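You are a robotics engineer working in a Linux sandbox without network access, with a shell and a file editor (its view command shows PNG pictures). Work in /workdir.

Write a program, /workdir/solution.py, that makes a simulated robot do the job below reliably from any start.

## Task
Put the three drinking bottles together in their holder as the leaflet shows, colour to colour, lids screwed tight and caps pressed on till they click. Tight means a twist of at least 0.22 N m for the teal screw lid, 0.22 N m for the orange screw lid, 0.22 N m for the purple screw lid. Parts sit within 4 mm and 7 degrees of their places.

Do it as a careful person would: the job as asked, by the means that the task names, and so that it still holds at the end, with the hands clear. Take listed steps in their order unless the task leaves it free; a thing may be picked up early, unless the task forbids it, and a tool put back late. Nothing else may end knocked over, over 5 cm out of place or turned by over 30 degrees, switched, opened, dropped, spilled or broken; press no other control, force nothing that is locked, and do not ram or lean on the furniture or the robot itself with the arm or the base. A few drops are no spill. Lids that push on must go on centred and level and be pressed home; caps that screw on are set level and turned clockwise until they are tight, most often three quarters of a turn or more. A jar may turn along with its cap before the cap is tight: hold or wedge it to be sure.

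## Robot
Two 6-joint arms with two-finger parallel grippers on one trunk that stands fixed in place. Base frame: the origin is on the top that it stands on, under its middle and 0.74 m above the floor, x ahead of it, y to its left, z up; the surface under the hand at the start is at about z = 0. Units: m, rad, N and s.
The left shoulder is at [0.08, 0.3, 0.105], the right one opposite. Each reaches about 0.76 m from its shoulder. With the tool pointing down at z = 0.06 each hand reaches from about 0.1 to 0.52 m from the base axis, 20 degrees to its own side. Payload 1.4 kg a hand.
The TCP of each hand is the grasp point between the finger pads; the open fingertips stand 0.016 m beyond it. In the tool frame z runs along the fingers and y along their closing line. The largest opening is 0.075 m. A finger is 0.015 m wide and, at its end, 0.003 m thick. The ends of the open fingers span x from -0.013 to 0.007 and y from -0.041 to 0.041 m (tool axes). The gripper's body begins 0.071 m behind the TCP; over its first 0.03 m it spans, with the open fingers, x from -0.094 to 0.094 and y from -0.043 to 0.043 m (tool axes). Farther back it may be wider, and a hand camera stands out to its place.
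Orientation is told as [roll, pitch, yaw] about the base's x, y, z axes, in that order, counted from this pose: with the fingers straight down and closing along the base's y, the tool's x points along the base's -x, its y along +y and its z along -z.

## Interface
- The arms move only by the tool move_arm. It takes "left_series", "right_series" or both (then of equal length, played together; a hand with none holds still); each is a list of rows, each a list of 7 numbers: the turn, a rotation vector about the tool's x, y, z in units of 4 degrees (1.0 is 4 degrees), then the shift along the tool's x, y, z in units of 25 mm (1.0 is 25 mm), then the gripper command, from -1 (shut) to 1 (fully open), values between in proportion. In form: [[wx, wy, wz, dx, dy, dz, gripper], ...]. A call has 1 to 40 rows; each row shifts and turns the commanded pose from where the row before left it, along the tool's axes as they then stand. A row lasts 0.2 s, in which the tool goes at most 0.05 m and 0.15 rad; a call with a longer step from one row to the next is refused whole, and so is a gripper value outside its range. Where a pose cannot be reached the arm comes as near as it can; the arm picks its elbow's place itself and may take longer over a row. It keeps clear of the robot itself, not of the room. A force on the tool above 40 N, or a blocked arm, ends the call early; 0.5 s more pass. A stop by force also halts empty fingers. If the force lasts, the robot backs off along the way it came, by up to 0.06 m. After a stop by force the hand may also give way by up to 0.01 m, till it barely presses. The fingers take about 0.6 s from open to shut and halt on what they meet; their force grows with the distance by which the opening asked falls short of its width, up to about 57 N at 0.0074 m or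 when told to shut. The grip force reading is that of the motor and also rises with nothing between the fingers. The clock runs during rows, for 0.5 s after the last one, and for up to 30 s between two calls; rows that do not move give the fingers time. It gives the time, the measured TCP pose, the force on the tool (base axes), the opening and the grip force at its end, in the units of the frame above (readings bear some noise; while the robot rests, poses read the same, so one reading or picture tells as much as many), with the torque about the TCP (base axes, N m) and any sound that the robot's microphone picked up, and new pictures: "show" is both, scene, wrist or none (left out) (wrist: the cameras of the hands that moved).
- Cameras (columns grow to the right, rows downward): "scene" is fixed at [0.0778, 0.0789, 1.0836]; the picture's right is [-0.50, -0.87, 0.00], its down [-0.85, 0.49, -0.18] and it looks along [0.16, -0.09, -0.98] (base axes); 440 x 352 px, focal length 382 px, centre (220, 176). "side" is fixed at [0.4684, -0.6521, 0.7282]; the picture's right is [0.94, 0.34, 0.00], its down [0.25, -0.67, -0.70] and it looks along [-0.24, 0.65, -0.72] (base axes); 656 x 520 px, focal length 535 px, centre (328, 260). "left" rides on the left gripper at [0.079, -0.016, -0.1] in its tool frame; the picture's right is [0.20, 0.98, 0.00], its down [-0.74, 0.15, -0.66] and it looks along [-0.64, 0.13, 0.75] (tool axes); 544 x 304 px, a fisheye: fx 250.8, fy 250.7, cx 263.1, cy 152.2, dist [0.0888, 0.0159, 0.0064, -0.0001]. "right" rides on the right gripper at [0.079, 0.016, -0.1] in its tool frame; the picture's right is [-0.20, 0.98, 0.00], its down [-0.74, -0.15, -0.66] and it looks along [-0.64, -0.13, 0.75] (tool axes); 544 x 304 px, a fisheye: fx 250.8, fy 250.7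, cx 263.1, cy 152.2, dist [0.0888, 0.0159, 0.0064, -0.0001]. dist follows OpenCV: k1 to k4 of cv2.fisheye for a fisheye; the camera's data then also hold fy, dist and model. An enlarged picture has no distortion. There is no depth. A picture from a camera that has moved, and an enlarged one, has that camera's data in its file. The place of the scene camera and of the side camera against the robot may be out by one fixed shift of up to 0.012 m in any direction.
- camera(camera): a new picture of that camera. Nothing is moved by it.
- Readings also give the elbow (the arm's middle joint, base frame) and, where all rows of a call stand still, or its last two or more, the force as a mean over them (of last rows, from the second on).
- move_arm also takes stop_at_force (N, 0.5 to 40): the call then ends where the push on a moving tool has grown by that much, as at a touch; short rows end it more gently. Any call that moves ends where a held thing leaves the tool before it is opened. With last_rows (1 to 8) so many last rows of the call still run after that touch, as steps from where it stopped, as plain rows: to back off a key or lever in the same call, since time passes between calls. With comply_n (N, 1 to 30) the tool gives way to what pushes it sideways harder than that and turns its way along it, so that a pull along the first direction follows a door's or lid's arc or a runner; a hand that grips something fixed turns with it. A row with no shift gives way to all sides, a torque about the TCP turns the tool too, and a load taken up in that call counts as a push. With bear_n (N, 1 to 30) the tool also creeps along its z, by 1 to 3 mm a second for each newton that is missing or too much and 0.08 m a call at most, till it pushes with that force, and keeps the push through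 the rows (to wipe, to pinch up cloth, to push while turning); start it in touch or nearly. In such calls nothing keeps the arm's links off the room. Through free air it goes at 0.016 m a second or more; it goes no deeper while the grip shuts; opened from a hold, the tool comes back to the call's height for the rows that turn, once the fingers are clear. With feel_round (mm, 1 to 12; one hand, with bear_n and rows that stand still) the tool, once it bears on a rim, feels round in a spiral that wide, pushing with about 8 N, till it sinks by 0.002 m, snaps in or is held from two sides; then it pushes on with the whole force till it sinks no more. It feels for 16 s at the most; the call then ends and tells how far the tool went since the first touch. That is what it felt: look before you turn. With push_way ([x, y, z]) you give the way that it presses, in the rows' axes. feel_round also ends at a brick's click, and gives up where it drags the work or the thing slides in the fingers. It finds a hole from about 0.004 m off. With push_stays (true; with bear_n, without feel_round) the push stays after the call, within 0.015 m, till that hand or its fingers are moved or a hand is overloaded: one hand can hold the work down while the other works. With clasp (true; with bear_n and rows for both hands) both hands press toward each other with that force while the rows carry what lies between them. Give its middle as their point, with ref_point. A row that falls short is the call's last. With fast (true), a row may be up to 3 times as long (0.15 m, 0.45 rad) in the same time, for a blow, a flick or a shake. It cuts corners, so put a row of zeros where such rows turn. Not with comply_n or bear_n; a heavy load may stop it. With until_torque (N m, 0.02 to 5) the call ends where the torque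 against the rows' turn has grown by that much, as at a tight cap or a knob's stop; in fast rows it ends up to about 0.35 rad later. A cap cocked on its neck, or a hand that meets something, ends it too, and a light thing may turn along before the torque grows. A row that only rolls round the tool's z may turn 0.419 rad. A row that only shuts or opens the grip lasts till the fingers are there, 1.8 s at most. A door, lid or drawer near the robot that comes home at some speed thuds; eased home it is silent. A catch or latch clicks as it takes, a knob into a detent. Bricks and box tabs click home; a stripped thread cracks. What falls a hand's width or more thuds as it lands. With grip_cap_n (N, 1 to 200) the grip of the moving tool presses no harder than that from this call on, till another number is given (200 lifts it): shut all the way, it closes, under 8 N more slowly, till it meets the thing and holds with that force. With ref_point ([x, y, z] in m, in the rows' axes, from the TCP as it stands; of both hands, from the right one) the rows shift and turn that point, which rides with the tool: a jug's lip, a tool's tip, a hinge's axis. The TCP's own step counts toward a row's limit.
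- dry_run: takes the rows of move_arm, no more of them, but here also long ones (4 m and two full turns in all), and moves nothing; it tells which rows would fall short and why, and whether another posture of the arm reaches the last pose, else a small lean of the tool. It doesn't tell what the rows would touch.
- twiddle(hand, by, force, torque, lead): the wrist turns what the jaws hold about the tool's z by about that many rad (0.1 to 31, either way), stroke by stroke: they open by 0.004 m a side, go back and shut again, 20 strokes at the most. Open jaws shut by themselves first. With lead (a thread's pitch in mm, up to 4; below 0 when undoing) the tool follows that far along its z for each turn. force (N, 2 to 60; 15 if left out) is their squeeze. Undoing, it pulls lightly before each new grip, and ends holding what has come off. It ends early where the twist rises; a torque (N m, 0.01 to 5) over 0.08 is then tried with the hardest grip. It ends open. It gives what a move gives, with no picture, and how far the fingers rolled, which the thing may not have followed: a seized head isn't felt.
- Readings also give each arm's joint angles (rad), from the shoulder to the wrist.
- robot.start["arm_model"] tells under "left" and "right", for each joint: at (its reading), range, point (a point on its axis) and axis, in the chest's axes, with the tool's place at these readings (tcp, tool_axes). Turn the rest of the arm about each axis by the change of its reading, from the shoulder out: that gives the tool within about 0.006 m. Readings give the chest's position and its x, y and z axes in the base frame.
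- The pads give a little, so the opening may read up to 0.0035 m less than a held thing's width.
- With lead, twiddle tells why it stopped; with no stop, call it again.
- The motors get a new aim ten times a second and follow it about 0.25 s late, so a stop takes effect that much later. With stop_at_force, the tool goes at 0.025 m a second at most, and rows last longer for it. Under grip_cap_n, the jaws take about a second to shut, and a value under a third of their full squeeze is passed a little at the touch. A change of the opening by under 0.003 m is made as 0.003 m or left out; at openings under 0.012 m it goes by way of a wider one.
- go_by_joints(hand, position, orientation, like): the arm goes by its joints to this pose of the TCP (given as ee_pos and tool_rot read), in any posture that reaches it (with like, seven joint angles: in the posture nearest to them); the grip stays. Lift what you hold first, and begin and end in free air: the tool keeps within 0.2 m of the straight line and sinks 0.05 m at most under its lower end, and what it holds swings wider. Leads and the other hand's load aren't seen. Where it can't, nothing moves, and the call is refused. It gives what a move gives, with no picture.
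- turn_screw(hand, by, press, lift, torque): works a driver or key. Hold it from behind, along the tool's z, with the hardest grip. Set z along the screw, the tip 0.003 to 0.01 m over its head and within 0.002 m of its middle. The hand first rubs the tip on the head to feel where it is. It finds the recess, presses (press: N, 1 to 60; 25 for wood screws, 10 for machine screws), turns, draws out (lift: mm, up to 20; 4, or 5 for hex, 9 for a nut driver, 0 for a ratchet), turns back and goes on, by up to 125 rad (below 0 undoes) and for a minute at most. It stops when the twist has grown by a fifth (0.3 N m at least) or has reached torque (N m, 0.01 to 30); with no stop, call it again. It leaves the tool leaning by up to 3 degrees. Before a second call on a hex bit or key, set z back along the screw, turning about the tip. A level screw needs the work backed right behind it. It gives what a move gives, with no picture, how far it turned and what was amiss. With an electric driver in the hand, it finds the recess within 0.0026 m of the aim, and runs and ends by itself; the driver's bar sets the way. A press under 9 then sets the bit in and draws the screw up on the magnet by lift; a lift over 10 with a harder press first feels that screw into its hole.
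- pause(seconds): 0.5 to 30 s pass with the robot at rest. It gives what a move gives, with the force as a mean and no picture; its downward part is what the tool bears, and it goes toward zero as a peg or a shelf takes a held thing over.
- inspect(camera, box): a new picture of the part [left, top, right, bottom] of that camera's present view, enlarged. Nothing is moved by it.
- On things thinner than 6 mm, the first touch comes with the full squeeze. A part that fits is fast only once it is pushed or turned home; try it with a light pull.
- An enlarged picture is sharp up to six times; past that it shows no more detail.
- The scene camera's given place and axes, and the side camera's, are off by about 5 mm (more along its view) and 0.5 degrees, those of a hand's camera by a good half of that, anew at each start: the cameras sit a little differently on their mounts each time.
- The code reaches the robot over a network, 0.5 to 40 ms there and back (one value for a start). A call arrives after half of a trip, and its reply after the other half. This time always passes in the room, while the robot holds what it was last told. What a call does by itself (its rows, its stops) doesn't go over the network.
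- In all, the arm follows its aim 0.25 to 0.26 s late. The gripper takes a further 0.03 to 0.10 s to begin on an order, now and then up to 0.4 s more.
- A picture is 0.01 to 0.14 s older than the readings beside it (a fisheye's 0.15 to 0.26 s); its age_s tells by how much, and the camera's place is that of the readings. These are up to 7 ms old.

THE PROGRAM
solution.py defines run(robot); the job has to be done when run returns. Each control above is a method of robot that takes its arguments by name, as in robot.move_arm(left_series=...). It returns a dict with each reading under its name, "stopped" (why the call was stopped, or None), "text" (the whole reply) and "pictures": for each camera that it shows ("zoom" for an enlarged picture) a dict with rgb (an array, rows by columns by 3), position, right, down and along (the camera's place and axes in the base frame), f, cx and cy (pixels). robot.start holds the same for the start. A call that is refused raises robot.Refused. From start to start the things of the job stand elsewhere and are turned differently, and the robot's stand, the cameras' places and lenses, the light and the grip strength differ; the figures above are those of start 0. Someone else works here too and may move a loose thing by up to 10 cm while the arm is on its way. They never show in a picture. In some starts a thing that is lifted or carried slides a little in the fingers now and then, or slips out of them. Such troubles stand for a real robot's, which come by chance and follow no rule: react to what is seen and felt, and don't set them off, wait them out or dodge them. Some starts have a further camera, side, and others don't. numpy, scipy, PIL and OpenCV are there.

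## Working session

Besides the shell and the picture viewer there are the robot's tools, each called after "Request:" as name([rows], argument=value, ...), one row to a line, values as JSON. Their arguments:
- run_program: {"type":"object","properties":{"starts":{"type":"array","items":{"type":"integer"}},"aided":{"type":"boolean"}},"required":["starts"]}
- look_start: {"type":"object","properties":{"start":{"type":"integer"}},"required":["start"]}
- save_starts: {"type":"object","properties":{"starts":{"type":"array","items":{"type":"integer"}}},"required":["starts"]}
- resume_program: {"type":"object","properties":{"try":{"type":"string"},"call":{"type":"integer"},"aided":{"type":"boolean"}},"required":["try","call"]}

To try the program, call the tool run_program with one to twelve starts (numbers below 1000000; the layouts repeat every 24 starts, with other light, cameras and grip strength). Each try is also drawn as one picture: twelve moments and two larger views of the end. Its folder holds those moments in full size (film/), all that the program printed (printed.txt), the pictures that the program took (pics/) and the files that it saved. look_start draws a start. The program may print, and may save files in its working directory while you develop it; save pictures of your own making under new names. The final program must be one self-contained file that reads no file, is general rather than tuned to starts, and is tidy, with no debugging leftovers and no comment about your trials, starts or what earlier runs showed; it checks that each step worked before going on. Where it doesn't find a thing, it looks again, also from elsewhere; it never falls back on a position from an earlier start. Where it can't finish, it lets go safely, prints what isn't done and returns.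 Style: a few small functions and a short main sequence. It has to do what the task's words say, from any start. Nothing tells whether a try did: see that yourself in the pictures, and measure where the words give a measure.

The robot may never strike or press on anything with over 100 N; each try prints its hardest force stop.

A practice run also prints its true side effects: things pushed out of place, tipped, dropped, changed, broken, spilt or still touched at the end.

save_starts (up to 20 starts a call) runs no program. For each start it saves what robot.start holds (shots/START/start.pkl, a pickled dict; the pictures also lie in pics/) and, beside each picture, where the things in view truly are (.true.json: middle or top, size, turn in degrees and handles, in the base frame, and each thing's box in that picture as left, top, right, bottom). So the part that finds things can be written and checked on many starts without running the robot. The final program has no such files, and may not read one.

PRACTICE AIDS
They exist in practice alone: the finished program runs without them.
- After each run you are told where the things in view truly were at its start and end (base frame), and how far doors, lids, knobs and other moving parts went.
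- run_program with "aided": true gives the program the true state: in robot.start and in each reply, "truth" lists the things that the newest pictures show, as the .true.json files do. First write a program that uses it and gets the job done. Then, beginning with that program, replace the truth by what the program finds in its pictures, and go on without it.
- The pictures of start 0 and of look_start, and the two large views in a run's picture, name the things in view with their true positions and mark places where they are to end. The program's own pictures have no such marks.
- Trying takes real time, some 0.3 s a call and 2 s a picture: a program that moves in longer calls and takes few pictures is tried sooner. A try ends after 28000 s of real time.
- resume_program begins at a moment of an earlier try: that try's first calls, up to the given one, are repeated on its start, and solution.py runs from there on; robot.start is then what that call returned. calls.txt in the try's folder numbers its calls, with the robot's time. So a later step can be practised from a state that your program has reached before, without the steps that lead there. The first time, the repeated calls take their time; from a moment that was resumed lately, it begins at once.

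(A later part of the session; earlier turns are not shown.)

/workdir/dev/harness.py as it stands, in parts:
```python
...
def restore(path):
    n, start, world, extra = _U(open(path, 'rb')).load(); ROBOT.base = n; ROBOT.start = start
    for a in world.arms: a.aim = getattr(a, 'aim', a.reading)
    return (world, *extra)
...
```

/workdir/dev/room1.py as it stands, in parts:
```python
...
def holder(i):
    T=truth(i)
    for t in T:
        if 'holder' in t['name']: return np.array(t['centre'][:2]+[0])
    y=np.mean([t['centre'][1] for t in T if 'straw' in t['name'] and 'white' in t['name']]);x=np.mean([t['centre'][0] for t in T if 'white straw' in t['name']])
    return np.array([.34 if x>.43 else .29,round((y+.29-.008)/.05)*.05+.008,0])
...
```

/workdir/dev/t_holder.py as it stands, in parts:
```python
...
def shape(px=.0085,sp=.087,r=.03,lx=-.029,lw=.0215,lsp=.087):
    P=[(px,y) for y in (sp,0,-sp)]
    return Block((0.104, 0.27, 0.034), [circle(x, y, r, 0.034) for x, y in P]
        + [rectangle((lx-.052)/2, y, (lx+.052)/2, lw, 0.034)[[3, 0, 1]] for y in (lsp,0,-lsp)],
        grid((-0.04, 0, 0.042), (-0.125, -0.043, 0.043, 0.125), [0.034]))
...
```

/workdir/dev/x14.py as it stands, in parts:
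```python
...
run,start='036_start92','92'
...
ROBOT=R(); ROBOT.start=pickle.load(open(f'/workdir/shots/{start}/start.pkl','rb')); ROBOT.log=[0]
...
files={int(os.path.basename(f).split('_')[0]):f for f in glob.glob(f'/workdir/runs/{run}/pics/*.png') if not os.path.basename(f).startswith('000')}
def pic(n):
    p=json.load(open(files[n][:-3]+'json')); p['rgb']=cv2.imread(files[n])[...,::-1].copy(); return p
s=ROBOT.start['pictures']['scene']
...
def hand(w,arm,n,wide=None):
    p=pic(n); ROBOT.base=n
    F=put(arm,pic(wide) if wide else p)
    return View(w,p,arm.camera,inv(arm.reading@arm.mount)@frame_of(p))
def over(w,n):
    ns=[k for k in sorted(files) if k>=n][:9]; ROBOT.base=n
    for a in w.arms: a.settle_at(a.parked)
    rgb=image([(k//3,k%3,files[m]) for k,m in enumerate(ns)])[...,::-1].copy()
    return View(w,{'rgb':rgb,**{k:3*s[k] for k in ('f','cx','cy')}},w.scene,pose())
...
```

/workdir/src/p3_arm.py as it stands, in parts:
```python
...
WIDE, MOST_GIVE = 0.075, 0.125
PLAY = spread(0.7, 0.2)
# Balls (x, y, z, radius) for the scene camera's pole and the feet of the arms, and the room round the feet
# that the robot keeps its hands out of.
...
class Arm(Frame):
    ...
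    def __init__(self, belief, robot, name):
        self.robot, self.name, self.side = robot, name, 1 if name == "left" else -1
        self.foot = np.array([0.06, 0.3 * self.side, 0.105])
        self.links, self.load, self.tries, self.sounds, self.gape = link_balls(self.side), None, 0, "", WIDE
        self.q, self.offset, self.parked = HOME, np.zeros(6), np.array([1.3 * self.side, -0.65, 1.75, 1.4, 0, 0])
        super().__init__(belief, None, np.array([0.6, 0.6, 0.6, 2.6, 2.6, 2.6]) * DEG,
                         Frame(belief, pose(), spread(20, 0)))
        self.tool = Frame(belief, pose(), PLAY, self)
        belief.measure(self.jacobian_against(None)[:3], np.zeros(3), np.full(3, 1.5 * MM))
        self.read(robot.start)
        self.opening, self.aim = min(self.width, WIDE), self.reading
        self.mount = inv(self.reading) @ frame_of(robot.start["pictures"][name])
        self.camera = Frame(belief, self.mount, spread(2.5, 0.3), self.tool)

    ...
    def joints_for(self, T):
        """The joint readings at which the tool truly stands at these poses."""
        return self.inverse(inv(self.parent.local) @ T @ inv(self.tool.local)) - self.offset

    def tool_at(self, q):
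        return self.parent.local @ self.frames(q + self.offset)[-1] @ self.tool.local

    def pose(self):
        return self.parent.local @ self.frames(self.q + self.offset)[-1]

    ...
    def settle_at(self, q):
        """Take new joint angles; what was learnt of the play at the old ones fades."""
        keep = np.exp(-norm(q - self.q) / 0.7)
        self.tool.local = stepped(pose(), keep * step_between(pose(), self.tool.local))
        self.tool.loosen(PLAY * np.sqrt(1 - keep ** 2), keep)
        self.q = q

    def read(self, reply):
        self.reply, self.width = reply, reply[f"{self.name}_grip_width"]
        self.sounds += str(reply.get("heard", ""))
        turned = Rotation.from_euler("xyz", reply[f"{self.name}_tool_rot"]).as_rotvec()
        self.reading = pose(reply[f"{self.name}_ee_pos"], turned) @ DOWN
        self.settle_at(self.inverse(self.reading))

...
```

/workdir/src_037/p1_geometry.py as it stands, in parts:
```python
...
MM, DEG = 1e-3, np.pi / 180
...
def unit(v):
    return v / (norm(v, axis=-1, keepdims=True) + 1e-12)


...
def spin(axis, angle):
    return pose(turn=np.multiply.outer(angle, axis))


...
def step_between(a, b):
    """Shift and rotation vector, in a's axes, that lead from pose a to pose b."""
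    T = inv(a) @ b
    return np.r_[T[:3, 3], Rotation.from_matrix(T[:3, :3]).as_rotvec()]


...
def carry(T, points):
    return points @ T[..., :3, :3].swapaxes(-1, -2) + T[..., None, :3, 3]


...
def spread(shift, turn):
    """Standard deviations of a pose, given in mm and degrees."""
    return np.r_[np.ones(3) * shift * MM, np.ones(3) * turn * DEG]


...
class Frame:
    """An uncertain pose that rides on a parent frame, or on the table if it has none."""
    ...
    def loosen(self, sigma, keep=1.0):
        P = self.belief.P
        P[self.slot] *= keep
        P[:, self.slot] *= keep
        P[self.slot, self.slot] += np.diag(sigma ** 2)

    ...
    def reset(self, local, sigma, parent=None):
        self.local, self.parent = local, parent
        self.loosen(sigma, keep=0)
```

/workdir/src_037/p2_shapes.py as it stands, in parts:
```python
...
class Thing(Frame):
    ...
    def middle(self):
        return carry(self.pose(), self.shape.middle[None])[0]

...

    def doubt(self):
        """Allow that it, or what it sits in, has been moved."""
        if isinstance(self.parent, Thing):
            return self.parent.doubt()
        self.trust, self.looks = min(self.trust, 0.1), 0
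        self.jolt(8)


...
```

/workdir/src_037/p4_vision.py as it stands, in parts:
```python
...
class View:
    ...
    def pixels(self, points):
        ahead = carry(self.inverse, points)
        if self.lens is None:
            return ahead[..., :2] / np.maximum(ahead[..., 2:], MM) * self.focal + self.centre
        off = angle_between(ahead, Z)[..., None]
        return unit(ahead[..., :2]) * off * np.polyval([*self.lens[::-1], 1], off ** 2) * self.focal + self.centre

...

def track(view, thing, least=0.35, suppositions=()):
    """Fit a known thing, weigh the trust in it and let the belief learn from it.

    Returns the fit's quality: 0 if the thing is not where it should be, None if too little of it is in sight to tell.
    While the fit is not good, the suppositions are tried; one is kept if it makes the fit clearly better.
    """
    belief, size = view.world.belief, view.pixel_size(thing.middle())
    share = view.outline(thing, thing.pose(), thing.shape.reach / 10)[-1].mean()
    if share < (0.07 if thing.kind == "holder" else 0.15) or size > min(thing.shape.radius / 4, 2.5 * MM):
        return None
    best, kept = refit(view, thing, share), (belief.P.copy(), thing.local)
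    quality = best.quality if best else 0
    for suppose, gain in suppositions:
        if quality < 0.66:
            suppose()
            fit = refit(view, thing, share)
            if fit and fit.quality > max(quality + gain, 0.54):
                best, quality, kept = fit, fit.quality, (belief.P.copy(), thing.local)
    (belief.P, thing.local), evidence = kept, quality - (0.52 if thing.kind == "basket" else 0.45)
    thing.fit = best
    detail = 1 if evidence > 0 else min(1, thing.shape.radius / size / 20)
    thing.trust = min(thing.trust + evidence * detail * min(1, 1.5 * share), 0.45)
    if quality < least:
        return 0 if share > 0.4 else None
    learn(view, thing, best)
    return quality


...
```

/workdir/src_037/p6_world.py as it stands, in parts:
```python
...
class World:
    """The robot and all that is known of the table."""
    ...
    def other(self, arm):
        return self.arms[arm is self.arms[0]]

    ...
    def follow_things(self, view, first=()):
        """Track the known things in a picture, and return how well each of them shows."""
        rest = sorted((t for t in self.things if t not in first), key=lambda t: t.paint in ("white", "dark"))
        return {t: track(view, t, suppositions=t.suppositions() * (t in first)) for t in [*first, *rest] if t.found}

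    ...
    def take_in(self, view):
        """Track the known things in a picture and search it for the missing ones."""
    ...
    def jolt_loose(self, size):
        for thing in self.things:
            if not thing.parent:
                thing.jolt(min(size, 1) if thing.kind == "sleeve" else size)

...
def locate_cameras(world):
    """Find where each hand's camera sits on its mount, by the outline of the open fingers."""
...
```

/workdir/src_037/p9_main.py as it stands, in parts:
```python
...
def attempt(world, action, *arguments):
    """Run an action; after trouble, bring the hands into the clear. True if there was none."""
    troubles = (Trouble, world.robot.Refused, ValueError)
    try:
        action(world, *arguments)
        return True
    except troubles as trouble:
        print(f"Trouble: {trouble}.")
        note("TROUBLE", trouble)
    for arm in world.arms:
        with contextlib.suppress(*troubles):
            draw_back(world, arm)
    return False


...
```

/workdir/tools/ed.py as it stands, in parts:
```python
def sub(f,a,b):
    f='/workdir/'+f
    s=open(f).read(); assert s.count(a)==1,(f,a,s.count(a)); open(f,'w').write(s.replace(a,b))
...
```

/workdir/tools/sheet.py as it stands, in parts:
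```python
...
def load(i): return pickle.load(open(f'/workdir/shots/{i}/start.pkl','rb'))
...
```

```bash
cd /workdir && PYTHONPATH=tools python - <<'E'
from ed import *
sub('src/p4_vision.py','''def track(view, thing, least''','''def far_fetched(view, thing, fit, evidence):
    """Whether a fit lies too far beside a thing on the table for how well it matches, as on a look-alike."""
    leap = norm(np.cross(carry(fit.pose, thing.shape.middle[None]) - thing.middle(), unit(thing.middle() - view.eye)))
    held = thing.parent and not isinstance(thing.parent, Thing)
    return not held and leap > 4 * MM and evidence < min(12 * leap - 0.1, 0.11)


def track(view, thing, least''')
sub('src/p4_vision.py','''    if quality < least:
''','''    if quality < least or far_fetched(view, thing, best, evidence):
''')
sub('src/p3_arm.py','''PLAY = spread(0.7, 0.2)
''','''PLAY, JOINT_ERRORS = spread(0.7, 0.2), np.array([0.6, 0.6, 0.6, 2.6, 2.6, 2.6]) * DEG
''')
sub('src/p3_arm.py','''        super().__init__(belief, None, np.array([0.6, 0.6, 0.6, 2.6, 2.6, 2.6]) * DEG,
                         Frame(belief, pose(), spread(20, 0)))
''','''        super().__init__(belief, None, JOINT_ERRORS, Frame(belief, pose(), spread(20, 0)))
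''')
sub('src/p3_arm.py','''    def read(self, reply):''','''    def doubt(self):
        """Let what was learnt of the arm's errors fade, in case a wrong match has misled it."""
        self.loosen(0.3 * JOINT_ERRORS, keep=0.95)
        self.parent.loosen(spread(3, 0), keep=0.95)

    def read(self, reply):''')
sub('src/p9_main.py','''    for arm in world.arms:
        with contextlib.suppress(*troubles):''','''    for arm in world.arms:
        arm.doubt()
        with contextlib.suppress(*troubles):''')
E
cat > dev/x16.py <<'E'
__name__='x'
exec(open('/workdir/dev/x14.py').read())
World.follow_things=_follow_things; World.take_in=_take_in
mode=sys.argv[1]
if 'old' in mode: far_fetched=lambda *a: False
ref,=restore('/workdir/runs/038_start92/ck_lid_547.pkl')
ROBOT.start=pickle.load(open(f'/workdir/shots/{start}/start.pkl','rb'))
w=World(ROBOT); locate_cameras(w); L,Rr=w.arms
def err(n,r=''):
    out=[]
    for a,b in zip(w.arms,ref.arms):
        qs=b.joints_for(ref.holder.pose()@pose([[0,0,0.16],[0,0.08*a.side,0.16],[0.05,0.25*a.side,0.06]])@spin(Y,np.pi-0.6))
        e=[step_between(inv(ref.holder.pose())@b.tool_at(q),inv(w.holder.pose())@a.tool_at(q)) for q in qs]
        out+=[a.name,np.round([norm(x[:3])/MM for x in e]),round(max(norm(x[3:]) for x in e)/DEG,1)]
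    print(n,*out,r,flush=True)
wide={tuple(np.round(pic(n)['position'],3)):n for n in files if 'zoom' not in files[n] and n<500}
w.take_in(over(w,5)); skip=14
for n in sorted(files):
    if n<=skip or 46<n<212 or n>490: continue
    p=pic(n)
    if n==212:
        for pl,b in zip(w.places['bottle'],w.parts['bottle']): b.reset(pl.local,spread(.7,.7),w.holder)
    if p['position'][2]>0.9:
        if abs(p['f']/s['f']-3)<0.05:
            if 'loosen' in mode and n in (231,264,291,389):
                for a in w.arms: a.doubt()
            w.jolt_loose(1); w.take_in(over(w,n)); skip=[k for k in sorted(files) if k>=n][8]
        continue
    m=min(wide.items(),key=lambda kv:norm(np.array(kv[0])-p['position']))
    if norm(np.array(m[0])-p['position'])>0.002: continue
    arm=L if 'left' in files[m[1]] else Rr
    w.other(arm).settle_at(w.other(arm).parked); arm.width=WIDE
    v=hand(w,arm,n)
    if 'zoom' in files[n]:
        t=min((t for t in w.needed if t.found),key=lambda t:norm(v.pixels(t.middle()[None])[0]-v.size/2)); r=w.follow_things(v,[t])[t]
    else: w.take_in(v); r=''
    if arm is Rr: err(n,r)
E
export OMP_NUM_THREADS=1 OPENBLAS_NUM_THREADS=1 QUIET=1; unset SRC
(python dev/x16.py old > /tmp/o1 2>&1; python dev/x16.py new > /tmp/o3 2>&1 ) & python dev/x16.py oldloosen > /tmp/o2 2>&1; wait; for f in o1 o2 o3; do echo $f; cat /tmp/$f; done
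```

```text
o1
26 left [4. 4. 2.] 0.6 right [27. 26. 18.] 5.7 
31 left [10.  9.  6.] 0.6 right [25. 25. 19.] 3.4 
224 left [2. 1. 1.] 0.3 right [20. 20. 16.] 2.7 1.066360536579167
226 left [2. 1. 1.] 0.3 right [11. 11. 12.] 2.1 
249 left [2. 1. 1.] 0.2 right [ 9. 10. 11.] 1.7 0.5893565381078203
251 left [2. 1. 1.] 0.2 right [ 9. 10. 12.] 1.7 
276 left [2. 1. 1.] 0.2 right [ 8.  9. 11.] 1.7 0.5993063059450175
278 left [2. 1. 1.] 0.2 right [ 8.  9. 11.] 1.7 
303 left [2. 1. 1.] 0.2 right [7. 8. 9.] 1.8 1.1205396495328468
304 left [2. 2. 1.] 0.1 right [7. 8. 7.] 2.1 
308 left [2. 2. 1.] 0.1 right [4. 5. 5.] 1.1 1.1883947135044188
309 left [2. 2. 1.] 0.1 right [3. 4. 4.] 0.8 
331 left [2. 2. 1.] 0.2 right [3. 3. 3.] 0.8 
334 left [2. 2. 2.] 0.1 right [1. 2. 2.] 0.2 
350 left [2. 2. 1.] 0.2 right [2. 2. 2.] 0.3 
381 left [2. 2. 2.] 0.2 right [2. 2. 2.] 0.4 0.9732856030463545
383 left [2. 2. 2.] 0.2 right [2. 2. 2.] 0.2 
400 left [2. 2. 2.] 0.2 right [1. 1. 2.] 0.3 1.094355578644939
401 left [2. 2. 2.] 0.2 right [1. 1. 2.] 0.4 
418 left [2. 2. 2.] 0.2 right [1. 1. 1.] 0.2 1.106831321270926
419 left [2. 2. 2.] 0.2 right [1. 1. 1.] 0.2 
444 left [2. 1. 2.] 0.2 right [2. 2. 1.] 0.5 
452 left [2. 1. 2.] 0.2 right [1. 1. 1.] 0.3 
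462 left [2. 2. 2.] 0.1 right [2. 2. 1.] 0.1 0.6074091317370245
463 left [2. 2. 2.] 0.1 right [2. 2. 1.] 0.1 
476 left [2. 2. 2.] 0.2 right [1. 1. 1.] 0.2 1.106819951450773
477 left [2. 2. 2.] 0.1 right [1. 1. 1.] 0.2 
482 left [2. 2. 2.] 0.1 right [1. 1. 1.] 0.5 0.6578261521252818
483 left [2. 2. 2.] 0.2 right [1. 1. 2.] 0.4 
o2
26 left [4. 4. 2.] 0.6 right [27. 26. 18.] 5.7 
31 left [10.  9.  6.] 0.6 right [25. 25. 19.] 3.4 
224 left [2. 1. 1.] 0.3 right [20. 20. 16.] 2.7 1.066360536579167
226 left [2. 1. 1.] 0.3 right [11. 11. 12.] 2.1 
249 left [2. 1. 1.] 0.3 right [ 7.  8. 11.] 1.9 0.5942186945271017
251 left [2. 1. 1.] 0.3 right [ 7.  8. 11.] 1.8 
276 left [2. 1. 1.] 0.2 right [ 7.  8. 12.] 1.9 0.722646146401147
278 left [2. 1. 1.] 0.2 right [ 7.  8. 12.] 1.8 
303 left [2. 1. 1.] 0.2 right [ 6.  8. 15.] 1.3 1.1219003833623236
304 left [2. 1. 1.] 0.2 right [ 6.  8. 15.] 1.3 
308 left [2. 1. 1.] 0.2 right [ 5.  6. 11.] 0.8 1.1837253258236387
309 left [2. 1. 1.] 0.2 right [3. 3. 6.] 0.6 
331 left [2. 2. 2.] 0.2 right [1. 1. 5.] 0.7 
334 left [2. 2. 2.] 0.2 right [2. 1. 4.] 0.7 
350 left [2. 2. 2.] 0.3 right [1. 0. 4.] 0.6 
381 left [2. 1. 2.] 0.2 right [2. 2. 1.] 0.3 0.975678861465619
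383 left [2. 1. 2.] 0.2 right [2. 2. 1.] 0.3 
400 left [2. 1. 2.] 0.2 right [1. 1. 2.] 0.3 1.0868973180997417
401 left [2. 1. 2.] 0.2 right [1. 1. 2.] 0.3 
418 left [2. 1. 2.] 0.2 right [1. 2. 3.] 0.4 1.1031782743844616
419 left [1. 1. 2.] 0.2 right [1. 1. 1.] 0.4 
444 left [1. 1. 1.] 0.3 right [1. 1. 1.] 0.7 
452 left [1. 1. 1.] 0.3 right [2. 1. 1.] 0.6 
462 left [2. 2. 2.] 0.1 right [2. 1. 2.] 0.3 0.6088135900964675
463 left [2. 2. 2.] 0.1 right [2. 1. 2.] 0.3 
476 left [2. 2. 2.] 0.1 right [1. 1. 2.] 0.3 1.108360839913574
477 left [2. 2. 2.] 0.1 right [1. 1. 1.] 0.3 
482 left [2. 2. 2.] 0.1 right [1. 1. 1.] 0.6 0.6660561668436804
483 left [2. 2. 2.] 0.1 right [1. 1. 1.] 0.5 
o3
26 left [4. 4. 2.] 0.6 right [7. 5. 2.] 0.5 
31 left [6. 5. 3.] 0.7 right [7. 6. 4.] 1.0 
224 left [2. 2. 2.] 0.2 right [2. 2. 1.] 0.5 0
226 left [2. 1. 1.] 0.2 right [2. 2. 2.] 0.3 
249 left [2. 1. 1.] 0.1 right [1. 1. 2.] 0.5 0.6344503132640565
251 left [2. 1. 1.] 0.1 right [1. 1. 2.] 0.5 
276 left [2. 1. 1.] 0.1 right [1. 1. 2.] 0.6 0.746443643708275
278 left [2. 1. 1.] 0.1 right [1. 1. 2.] 0.5 
303 left [2. 1. 1.] 0.1 right [1. 1. 1.] 0.4 1.0306680800883332
304 left [2. 1. 1.] 0.1 right [1. 1. 1.] 0.4 
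308 left [2. 1. 1.] 0.1 right [2. 2. 2.] 0.6 0.9665349693283164
309 left [2. 1. 1.] 0.1 right [2. 3. 3.] 0.6 
331 left [2. 2. 2.] 0.1 right [2. 2. 2.] 0.5 
334 left [2. 2. 2.] 0.1 right [0. 1. 1.] 0.6 
350 left [2. 1. 2.] 0.2 right [1. 1. 1.] 0.5 
381 left [2. 1. 2.] 0.1 right [1. 1. 1.] 0.3 0.9737349467341172
383 left [1. 1. 1.] 0.1 right [1. 1. 1.] 0.3 
400 left [2. 1. 1.] 0.1 right [1. 1. 2.] 0.4 1.0777206118991323
401 left [1. 1. 1.] 0.1 right [1. 1. 2.] 0.5 
418 left [1. 1. 1.] 0.1 right [1. 1. 2.] 0.5 1.0704486061927028
419 left [1. 1. 1.] 0.1 right [1. 1. 1.] 0.5 
444 left [1. 1. 2.] 0.1 right [1. 2. 2.] 0.5 
452 left [1. 1. 2.] 0.1 right [1. 1. 2.] 0.5 
462 left [2. 1. 2.] 0.1 right [1. 2. 2.] 0.3 0.6155308682023481
463 left [2. 1. 2.] 0.1 right [1. 1. 2.] 0.3 
476 left [2. 1. 1.] 0.1 right [1. 1. 2.] 0.5 1.0888912566950175
477 left [2. 1. 1.] 0.1 right [1. 1. 1.] 0.4 
482 left [2. 1. 1.] 0.1 right [1. 1. 1.] 0.5 0.6698963092342033
483 left [2. 1. 1.] 0.1 right [1. 1. 1.] 0.5 
```

```bash
cd /workdir; ls; diff -r src src_036; wc -l src/*
```

```text
__pycache__
dev
final_036.py
pics
runs
shots
solution.py
src
src_025
src_030
src_031
src_035
src_036
src_037
start0
tools
view
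diff -r src/p3_arm.py src_036/p3_arm.py
14c14
< PLAY, JOINT_ERRORS = spread(0.7, 0.2), np.array([0.6, 0.6, 0.6, 2.6, 2.6, 2.6]) * DEG
---
> PLAY = spread(0.7, 0.2)
62c62,63
<         super().__init__(belief, None, JOINT_ERRORS, Frame(belief, pose(), spread(20, 0)))
---
>         super().__init__(belief, None, np.array([0.6, 0.6, 0.6, 2.6, 2.6, 2.6]) * DEG,
>                          Frame(belief, pose(), spread(20, 0)))
114,118d114
<     def doubt(self):
<         """Let what was learnt of the arm's errors fade, in case a wrong match has misled it."""
<         self.loosen(0.3 * JOINT_ERRORS, keep=0.95)
<         self.parent.loosen(spread(3, 0), keep=0.95)
< 
137,141d132
< 
<     def screen(self):
<         """Balls for all that the arm hides as it stands, with the wide housing of its elbow."""
<         housing = carry(self.frames(self.q + self.offset)[2], grid([-55], (-32, 32), (0, 45)) * MM)
<         return np.vstack([np.c_[self.balls(self.q, self.width)], np.c_[housing, np.full(4, 0.038)]])
diff -r src/p4_vision.py src_036/p4_vision.py
30c30
<         balls = np.vstack([arm.screen() for arm in self.world.arms] + [POSTS])
---
>         balls = np.vstack([np.c_[arm.balls(arm.q, arm.width)] for arm in self.world.arms] + [POSTS])
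255,261d254
< def far_fetched(view, thing, fit, evidence):
<     """Whether a fit lies too far beside a thing on the table for how well it matches, as on a look-alike."""
<     leap = norm(np.cross(carry(fit.pose, thing.shape.middle[None]) - thing.middle(), unit(thing.middle() - view.eye)))
<     held = thing.parent and not isinstance(thing.parent, Thing)
<     return not held and leap > 4 * MM and evidence < min(12 * leap - 0.1, 0.11)
< 
< 
284c277
<     if quality < least or far_fetched(view, thing, best, evidence):
---
>     if quality < least:
diff -r src/p9_main.py src_036/p9_main.py
84d83
<         arm.doubt()
  176 src/p1_geometry.py
  226 src/p2_shapes.py
  222 src/p3_arm.py
  408 src/p4_vision.py
   82 src/p5_plan.py
  212 src/p6_world.py
  160 src/p7_grasp.py
  291 src/p8_skills.py
  112 src/p9_main.py
 1889 total
```

```bash
cd /workdir; cat src/p9_main.py; cat src/p8_skills.py
```

```text
# ---------------------------------------------------------------------------------------------- the job

MOST_TRIES = 14


def suits(part, place):
    return part.found and part.colour in (None, place.colour) and not isinstance(part.parent, Thing)


def plan_fetch(world, kind, places):
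    """The part that is easiest to bring to one of the places, by a stopover if need be, and how to take it."""
    ways = {part: ways_to_take(world, part, part.pose(), (0, 6 * MM, -6 * MM)) for part in world.parts[kind]
            if any(suits(part, place) for place in places)}
    pairs = [(part, place) for part in ways for place in places if ways[part] and suits(part, place)]
    takes = [best_take(ways[part], functools.partial(seat_costs, world, part, place)) for part, place in pairs]
    best = cheapest((take.cost, take, part) for take, (part, _) in zip(takes, pairs))
    for part, place in pairs:
        if best[0] > min(way.cost.min() for way in ways[part]) + 6:
            cost, take, _ = plan_stopover(world, part, ways[part], place)
            best = cheapest([best, (cost + 1, take, part)])
    if not np.isfinite(best[0]):
        for part in ways:
            part.mishaps += 1
            part.doubt()
            world.look_closely(move_to_face(world, part), part)
        raise Trouble(f"no {kind} is to be seen and reached")
    note("plan", best[2].name, best[0], best[1].arm.name, best[1].grip[:3, 2:].T.ravel(), best[2].pose()[:3, 2:].T.ravel())
    return best[1:]


def fetch(world, kind, places):
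    take, part = plan_fetch(world, kind, places)
    try:
        pick(world, take.arm, part, take.grip)
    except Trouble:
        part.mishaps += 1
        raise
    return take.arm


def deliver(world, arm, places):
    """Put the held part in the best of its places, or down for a new grip if this one suits none."""
    part, seat = arm.load, SEATS[arm.load.kind]
    grip = inv(part.local)[None]
    choices = [(seat_costs(world, part, place, arm, grip), place) for place in places if suits(part, place)]
    costs, place = min(choices, key=lambda choice: choice[0].min())
    arm.tries += 1
    if not np.isfinite(costs.min()) or arm.tries % 3 == 0:
        return set_aside(world, arm, place)
    costs += min(arm.tries - 1, 3) * world.random.random(costs.shape)
    bring_over(world, arm, place.pose(), costs, seat.clear + 0.03)
    arm.sounds = ""
    insert(world, arm, place)
    fast = press_home(arm) if part.kind == "cap" else part.kind != "lid"
    place.part, rest = part, seat.leave * (part.kind == "lid")
    let_go(arm, place.local @ slide(Z, rest), place.seat)
    confirm(world, arm, place, highest=rest + 3.5 * MM)
    place.done = fast


def advance(world, kind, places):
    """Do the next thing for one step of the leaflet: fasten a part that is in place, or bring the next one."""
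    survey(world)
    placed = next((place for place in places if place.part), None)
    if placed:
        {"lid": screw_tight, "cap": press_again}.get(kind, lambda *_: None)(world, placed)
        placed.done = True
    else:
        deliver(world, next((arm for arm in world.arms if arm.load), None) or fetch(world, kind, places), places)


def attempt(world, action, *arguments):
    """Run an action; after trouble, bring the hands into the clear. True if there was none."""
    troubles = (Trouble, world.robot.Refused, ValueError)
    try:
        action(world, *arguments)
        return True
    except troubles as trouble:
        print(f"Trouble: {trouble}.")
        note("TROUBLE", trouble)
    for arm in world.arms:
        arm.doubt()
        with contextlib.suppress(*troubles):
            draw_back(world, arm)
    return False


def clear_hands(world):
    for arm in world.arms:
        if arm.load:
            set_aside(world, arm, None)
    park(world, *world.arms)


def unfold(world):
    for arm in world.arms:
        stops = [arm.q, arm.q - 0.6 * np.eye(6)[1], arm.parked * [0, 1, 1, 1, 1, 1], arm.parked]
        arm.follow(np.vstack([arm.sweep(a, b, 0.04) for a, b in zip(stops, stops[1:])]))


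def assemble(world):
    """Go through the leaflet's steps; a second round takes up what could not be done at first."""
    for kind, places in 2 * list(world.places.items()):
        for _ in range(MOST_TRIES):
            if any(place.is_open() for place in places):
                checkpoint(world, f"{kind}_{len(ROBOT.log) - 1 + ROBOT.base}")
                attempt(world, advance, kind, [place for place in places if place.is_open()])
        any(attempt(world, clear_hands) for _ in range(3))
    undone = [place.name for places in world.places.values() for place in places if not place.done]
    print("Not done: " + ", ".join(undone) if undone else "All three bottles are put together.")


# ---------------------------------------------------------------------------------------------- handling

ASKEW = 25 * DEG


def reach_for(world, arm, part, anchor, grip):
    """Bring the open fingers round a part, with two looks on the way; the grip is given in the anchor's axes."""
    planned = anchor.pose()
    arm.set_fingers(opening_for(part))
    travel(world, arm, arm.joints_for(planned @ grip @ slide(Z, -STAND_OFF)))
    for back in (0.025, 0):
        shown = world.look_at(arm, [part], part.hull())[part]
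        if not shown or any(t.found and t.trust < LOST and not t.parent for t in world.needed):
            world.look_round(arm, part)
            raise Trouble(f"the {part.name} or a thing beside it does not show where it was")
        if angle_between(anchor.pose()[:3, 2], planned[:3, 2]) > ASKEW:
            raise Trouble(f"the {part.name} lies otherwise than it seemed")
        goal = spun_like(anchor.pose(), planned) @ grip
        if arm.glide(goal @ slide(Z, -back)):
            raise Trouble(f"the hand met something on its way to the {part.name}")
    arm.settle_on(goal)


def holds(arm, part):
    return arm.width > max(HOLDS[part.kind].least - 9 * MM, 3 * MM)


def close_on(arm, part):
    arm.set_fingers(0)
    note("width", arm.width, arm.reply[f"{arm.name}_finger_force"])
    if not holds(arm, part) or arm.width > HOLDS[part.kind].most + 5 * MM:
        part.doubt()
        raise Trouble(f"the fingers closed to {arm.width / MM:.0f} mm on the {part.name}")


def pick(world, arm, part, grip):
    """Grip a part and lift it. From then on it rides with the tool, centred between the fingers."""
    reach_for(world, arm, part, part, grip)
    close_on(arm, part)
    if part.shape is SHAPES["sleeved straw"]:
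        sleeve = Thing(world.belief, "sleeve")
        sleeve.reset(part.pose(), spread(1, 1))
        part.shape, sleeve.found, sleeve.trust = SHAPES["straw"], True, SURE
        world.things.append(sleeve)
    held = inv(arm.tool.pose()) @ part.pose()
    centre = carry(held, inv(held)[2, 3] * Z[None])[0]
    held = pose(centre * [1, 0, 1], np.cross(held[:3, 2], held[:3, 2] * [1, 0, 1])) @ pose(-centre) @ held
    part.reset(held, spread(0, 0), arm.tool)
    part.loosen_in(arm.tool.pose(), spread([2, 0.6, 2], [1.5, 2.5, 1.5]))
    arm.load, arm.tries = part, 0
    carry_to(arm, lifted(part, part.pose(), arm.tool.pose(), LIFT) @ held)


def carry_to(arm, T, **options):
    """Move the held part along a straight line to a pose."""
    if angle_between(T[:3, 2], arm.load.pose()[:3, 2]) > ASKEW:
        raise Trouble(f"the {arm.load.name} has turned in the fingers")
    stopped = arm.glide(spun_like(T, arm.load.pose()) @ inv(arm.load.local), **options)
    if not holds(arm, arm.load):
        raise Trouble(f"the {arm.load.name} slipped out of the fingers")
    if stopped:
        raise Trouble(f"the {arm.load.name} met something: {stopped}")


def bring_over(world, arm, T, costs, rise):
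    """Carry the held part to a point over a pose, turned as the costs favour."""
    tool = T @ SPINS[costs.argmin()] @ inv(arm.load.local)
    travel(world, arm, arm.joints_for(lifted(arm.load, T, tool, rise)))


def misfit(part, T):
    """How far a part is beside and above a pose, and how far it leans from it."""
    here = inv(T) @ part.pose()
    return norm(here[:2, 3]), here[2, 3], angle_between(here[:3, 2], Z)


def watch(world, arm, *others):
    """Look at the held part, which may have slid in the fingers, and at what lies round its foot."""
    part = arm.load
    points = part.pose()[:3, 3] + 0.04 * grid(*[(-1, 1)] * 3)
    for jolt in (0.5, 10, 3):
        part.jolt(jolt)
        shown = world.look_at(arm, [part, *others], points)
        if shown[part]:
            return shown
        points = part.hull()
    raise Trouble(f"the {part.name} does not show in the fingers")


def line_up(world, arm, place, height, tolerance):
    """Hold the part about that high over its place, and correct and look until it is centred and level."""
    part = arm.load
    for _ in range(5):
        for sink in np.linspace(3 * MM, 0, 5):
            carry_to(arm, place.pose(height + sink))
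            beside, above, _ = misfit(part, place.pose())
            if beside < 0.7 * tolerance and -3 * MM < above - height < 5 * MM:
                break
        watch(world, arm, place.seat)
        beside, _, lean = misfit(part, place.pose())
        note("line up", np.array(misfit(part, place.pose())) / [MM, MM, DEG])
        if beside < tolerance and lean < 1.2 * DEG:
            return


def peck(arm, behind, radius):
    """Tap a part that sticks on a rim round a small circle; the arm's aim lies behind lower than the tool."""
    taps = radius * radial(np.repeat(around(8), 4)) + np.outer(np.tile([1, 1, -7, -7], 8) * MM, Z)
    arm.follow(arm.joints_for(pose(np.vstack([taps, -4 * MM * Z]) + behind * Z) @ arm.tool.pose()))


def ease_in(arm, place, height, step):
    """Lower the held part to a height over its place in steps, each of which centres it anew. How low it got."""
    above, behind = misfit(arm.load, place.pose())[1], 0
    for radius in (2.5 * MM, 4 * MM, None):
        while above > height + MM and behind < 0.011:
            aim = max(above - max(3 * MM, min(step, (above - height) / 2)), height - MM)
            carry_to(arm, place.pose(aim))
            above = misfit(arm.load, place.pose())[1]
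            behind += above - aim
        if above < height + 3 * MM:
            break
        note("peck", above / MM, radius)
        peck(arm, behind, radius) if radius else carry_to(arm, place.pose(above + behind))
        above, behind = misfit(arm.load, place.pose())[1], 4 * MM
    return above


def touch_down(arm, T):
    """Lower the held part a little beyond a pose, so that it bears lightly on what it meets, and ease off."""
    carry_to(arm, slide(Z, -6 * MM) @ T, push=downward(0), spacing=0.012)
    arm.follow([arm.q], push=downward(0))


def insert(world, arm, place):
    """Line the held part up with its place and lower it in; where it lands on the rim, try anew."""
    part, seat, heights = arm.load, place.seat, SEATS[arm.load.kind]
    seat.jolt(0.5)
    seat.trust = SURE
    if not watch(world, arm, seat)[seat] and seat.trust < SURE / 2:
        seat.doubt()
        raise Trouble(f"the {seat.name} does not show where it was")
    if heights.clear - heights.fit > 8 * MM:
        line_up(world, arm, place, heights.clear + 6 * MM, 2.5 * MM)
    trial = max(heights.fit - 0.01, heights.leave + MM * (part.kind == "cap"))
    for _ in range(4):
        line_up(world, arm, place, heights.fit + 4 * MM, heights.play)
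        ease_in(arm, place, trial, 3 * MM)
        seat.jolt(0.5)
        watch(world, arm, seat)
        note("trial", np.array(misfit(part, place.pose())) / [MM, MM, DEG], truth_of(part.kind))
        entered = misfit(part, place.pose())[1] < (heights.fit + trial) / 2
        if entered and ease_in(arm, place, heights.leave + 3 * MM, heights.fit / 10) < heights.leave + 8 * MM:
            return touch_down(arm, place.pose(heights.leave))
    raise Trouble(f"the {part.name} does not go in")


def open_and_leave(arm):
    arm.set_fingers(arm.gape)
    arm.glide(arm.tool.pose() @ slide(Z, -STAND_OFF), partly=True)


def let_go(arm, local, parent=None):
    """Open the fingers and back away along them; the part is expected to settle at that pose."""
    part, arm.load = arm.load, None
    part.reset(local, spread(1.5, 1.5), parent)
    open_and_leave(arm)


def confirm(world, arm, place, highest):
    """See that the part which the hand has left sits at its place, in doubt also from elsewhere.

    If it does not, it counts as loose again.
    """
    part, expected = place.part, place.part.local
    world.holder.jolt(1)
    for doubt in (0, 1.5, 4, 8):
        if doubt:
            part.reset(expected, spread(doubt, 1.5 * doubt), place.seat)
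            arm = move_to_face(world, part)
        shown = world.look_at(arm, [part, place.seat], part.hull())[part]
        beside, above, lean = misfit(part, place.pose())
        note("confirm", part.name, shown > 0.45, np.array([beside / MM, above / MM, lean / DEG]), truth_of(part.kind))
        if shown > 0.45 and beside < 4 * MM and above < highest and lean < 6 * DEG:
            part.local = slide(Z, max(-above - MM, 0)) @ part.local
            return
    place.part, part.mishaps = None, part.mishaps + 1
    part.attach(None) if shown else world.lose(part)
    raise Trouble(f"the {part.name} does not sit at its place")


def set_aside(world, arm, place):
    """Put the held part down on the bare table, where a new grip can take it on to its place."""
    part, grip = arm.load, inv(arm.load.local)[None]
    T = plan_stopover(world, part, [Take(0, arm, grip)], place)[2]
    if T is None:
        raise Trouble(f"no place to put the {part.name} down")
    note("set aside", T[:3, 2:].T)
    bring_over(world, arm, T, table_costs(world, part, T, arm, grip), LIFT)
    with contextlib.suppress(Trouble):
        watch(world, arm)
    carry_to(arm, slide(Z, 8 * MM) @ T)
    touch_down(arm, T)
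    let_go(arm, part.pose())
    part.mishaps += 1
    part.doubt()


def draw_back(world, arm):
    """After trouble, give up a load that has slipped, and leave a tight spot."""
    slipped = arm.load and not holds(arm, arm.load)
    if slipped:
        world.lose(arm.load)
        arm.load = None
    if arm.load:
        arm.load.mishaps += 1
    else:
        arm.set_fingers(arm.gape)
    for _ in range(5):
        if clearance(world, arm, arm.q[None], arm.width, arm.carried())[0] < PATH_MARGIN:
            here = arm.tool.pose()
            arm.glide(slide(Z, 0.03) @ here if arm.load or slipped else here @ slide(Z, -0.03), partly=True)


# ---------------------------------------------------------------------------------------------- fastening

TIGHT, FREE_TURNS, MOST_TURNS = 0.3, 2.3, 7


def twist_once(arm, path, push):
    """One clockwise stroke under a push; returns the twist at its end, by the torque read and the wrist's lag."""
    stopped = arm.follow(path, push=downward(push), rest=2)
    lag = Rotation.from_matrix((arm.reading @ inv(arm.frames(path[-1])[-1]))[:3, :3]).as_rotvec()[2]
    twist = (arm.reply[f"{arm.name}_torque"][2] + STIFFNESS[-1] * lag) / 2
    arm.follow([arm.q] if stopped else path[-1:], push=downward(0))
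    if stopped:
        raise Trouble(f"the stroke was stopped: {stopped}")
    return twist


def screw_tight(world, place):
    """Turn a lid stroke by stroke till the twist stays high; a firm push keeps the bottle from turning along."""
    lid, bottle = place.part, place.seat
    arm, stroke = plan_stroke(world, lid)
    note("stroke", arm.name, len(stroke), stroke[0][:3, 2])
    reach_for(world, arm, lid, bottle, stroke[0])
    poses, twists = bottle.pose() @ stroke, [0]
    path = arm.joints_for(poses)
    lid.reset(place.local @ slide(Z, 2 * MM), spread([1, 1, 4], 1), bottle)
    for turns in np.arange(0, MOST_TURNS, (len(stroke) - 1) / len(SPINS)):
        close_on(arm, lid)
        twists.append(twist_once(arm, path, LID_PUSH if turns > FREE_TURNS or max(twists) > TIGHT / 2 else 8))
        note("twist", round(turns, 2), round(twists[-1], 3))
        if min(twists[-2:]) > TIGHT:
            break
        arm.set_fingers(arm.gape)
        arm.follow(path[::-1])
        arm.settle_on(poses[0])
    open_and_leave(arm)
    confirm(world, arm, place, highest=8 * MM)
    if min(twists[-2:]) < TIGHT or misfit(lid, place.pose())[1] > 3 * MM:
        raise Trouble(f"the {lid.name} is not tight")


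def press_home(arm):
    """Press the gripped cap down, harder each time, as far as the arm allows. True if it clicks."""
    q = arm.q
    for force in (CAP_PUSH, 22, 30):
        if "snap" not in arm.sounds and (force == CAP_PUSH or arm.give(q, force) < 1):
            arm.follow(np.linspace(q, arm.strained(q, downward(force)), 5)[1:], rest=2, push=downward(0))
            arm.follow([q], push=downward(0))
    return "snap" in arm.sounds


def press_again(world, place):
    """Grip a cap that has not clicked with the arm that can press hardest there, and press it home."""
    cap = place.part
    _, arm, grip = best_take(ways_to_take(world, cap, cap.pose()),
                             lambda arm, grips: hold_costs(world, arm, cap, cap.pose(), grips, 0, 22))
    if arm is None:
        raise Trouble(f"no room to press the {cap.name}")
    reach_for(world, arm, cap, cap, grip)
    arm.sounds = ""
    close_on(arm, cap)
    clicked = press_home(arm)
    open_and_leave(arm)
    confirm(world, arm, place, highest=4 * MM)
    if not clicked:
        raise Trouble(f"the {cap.name} does not click")
```

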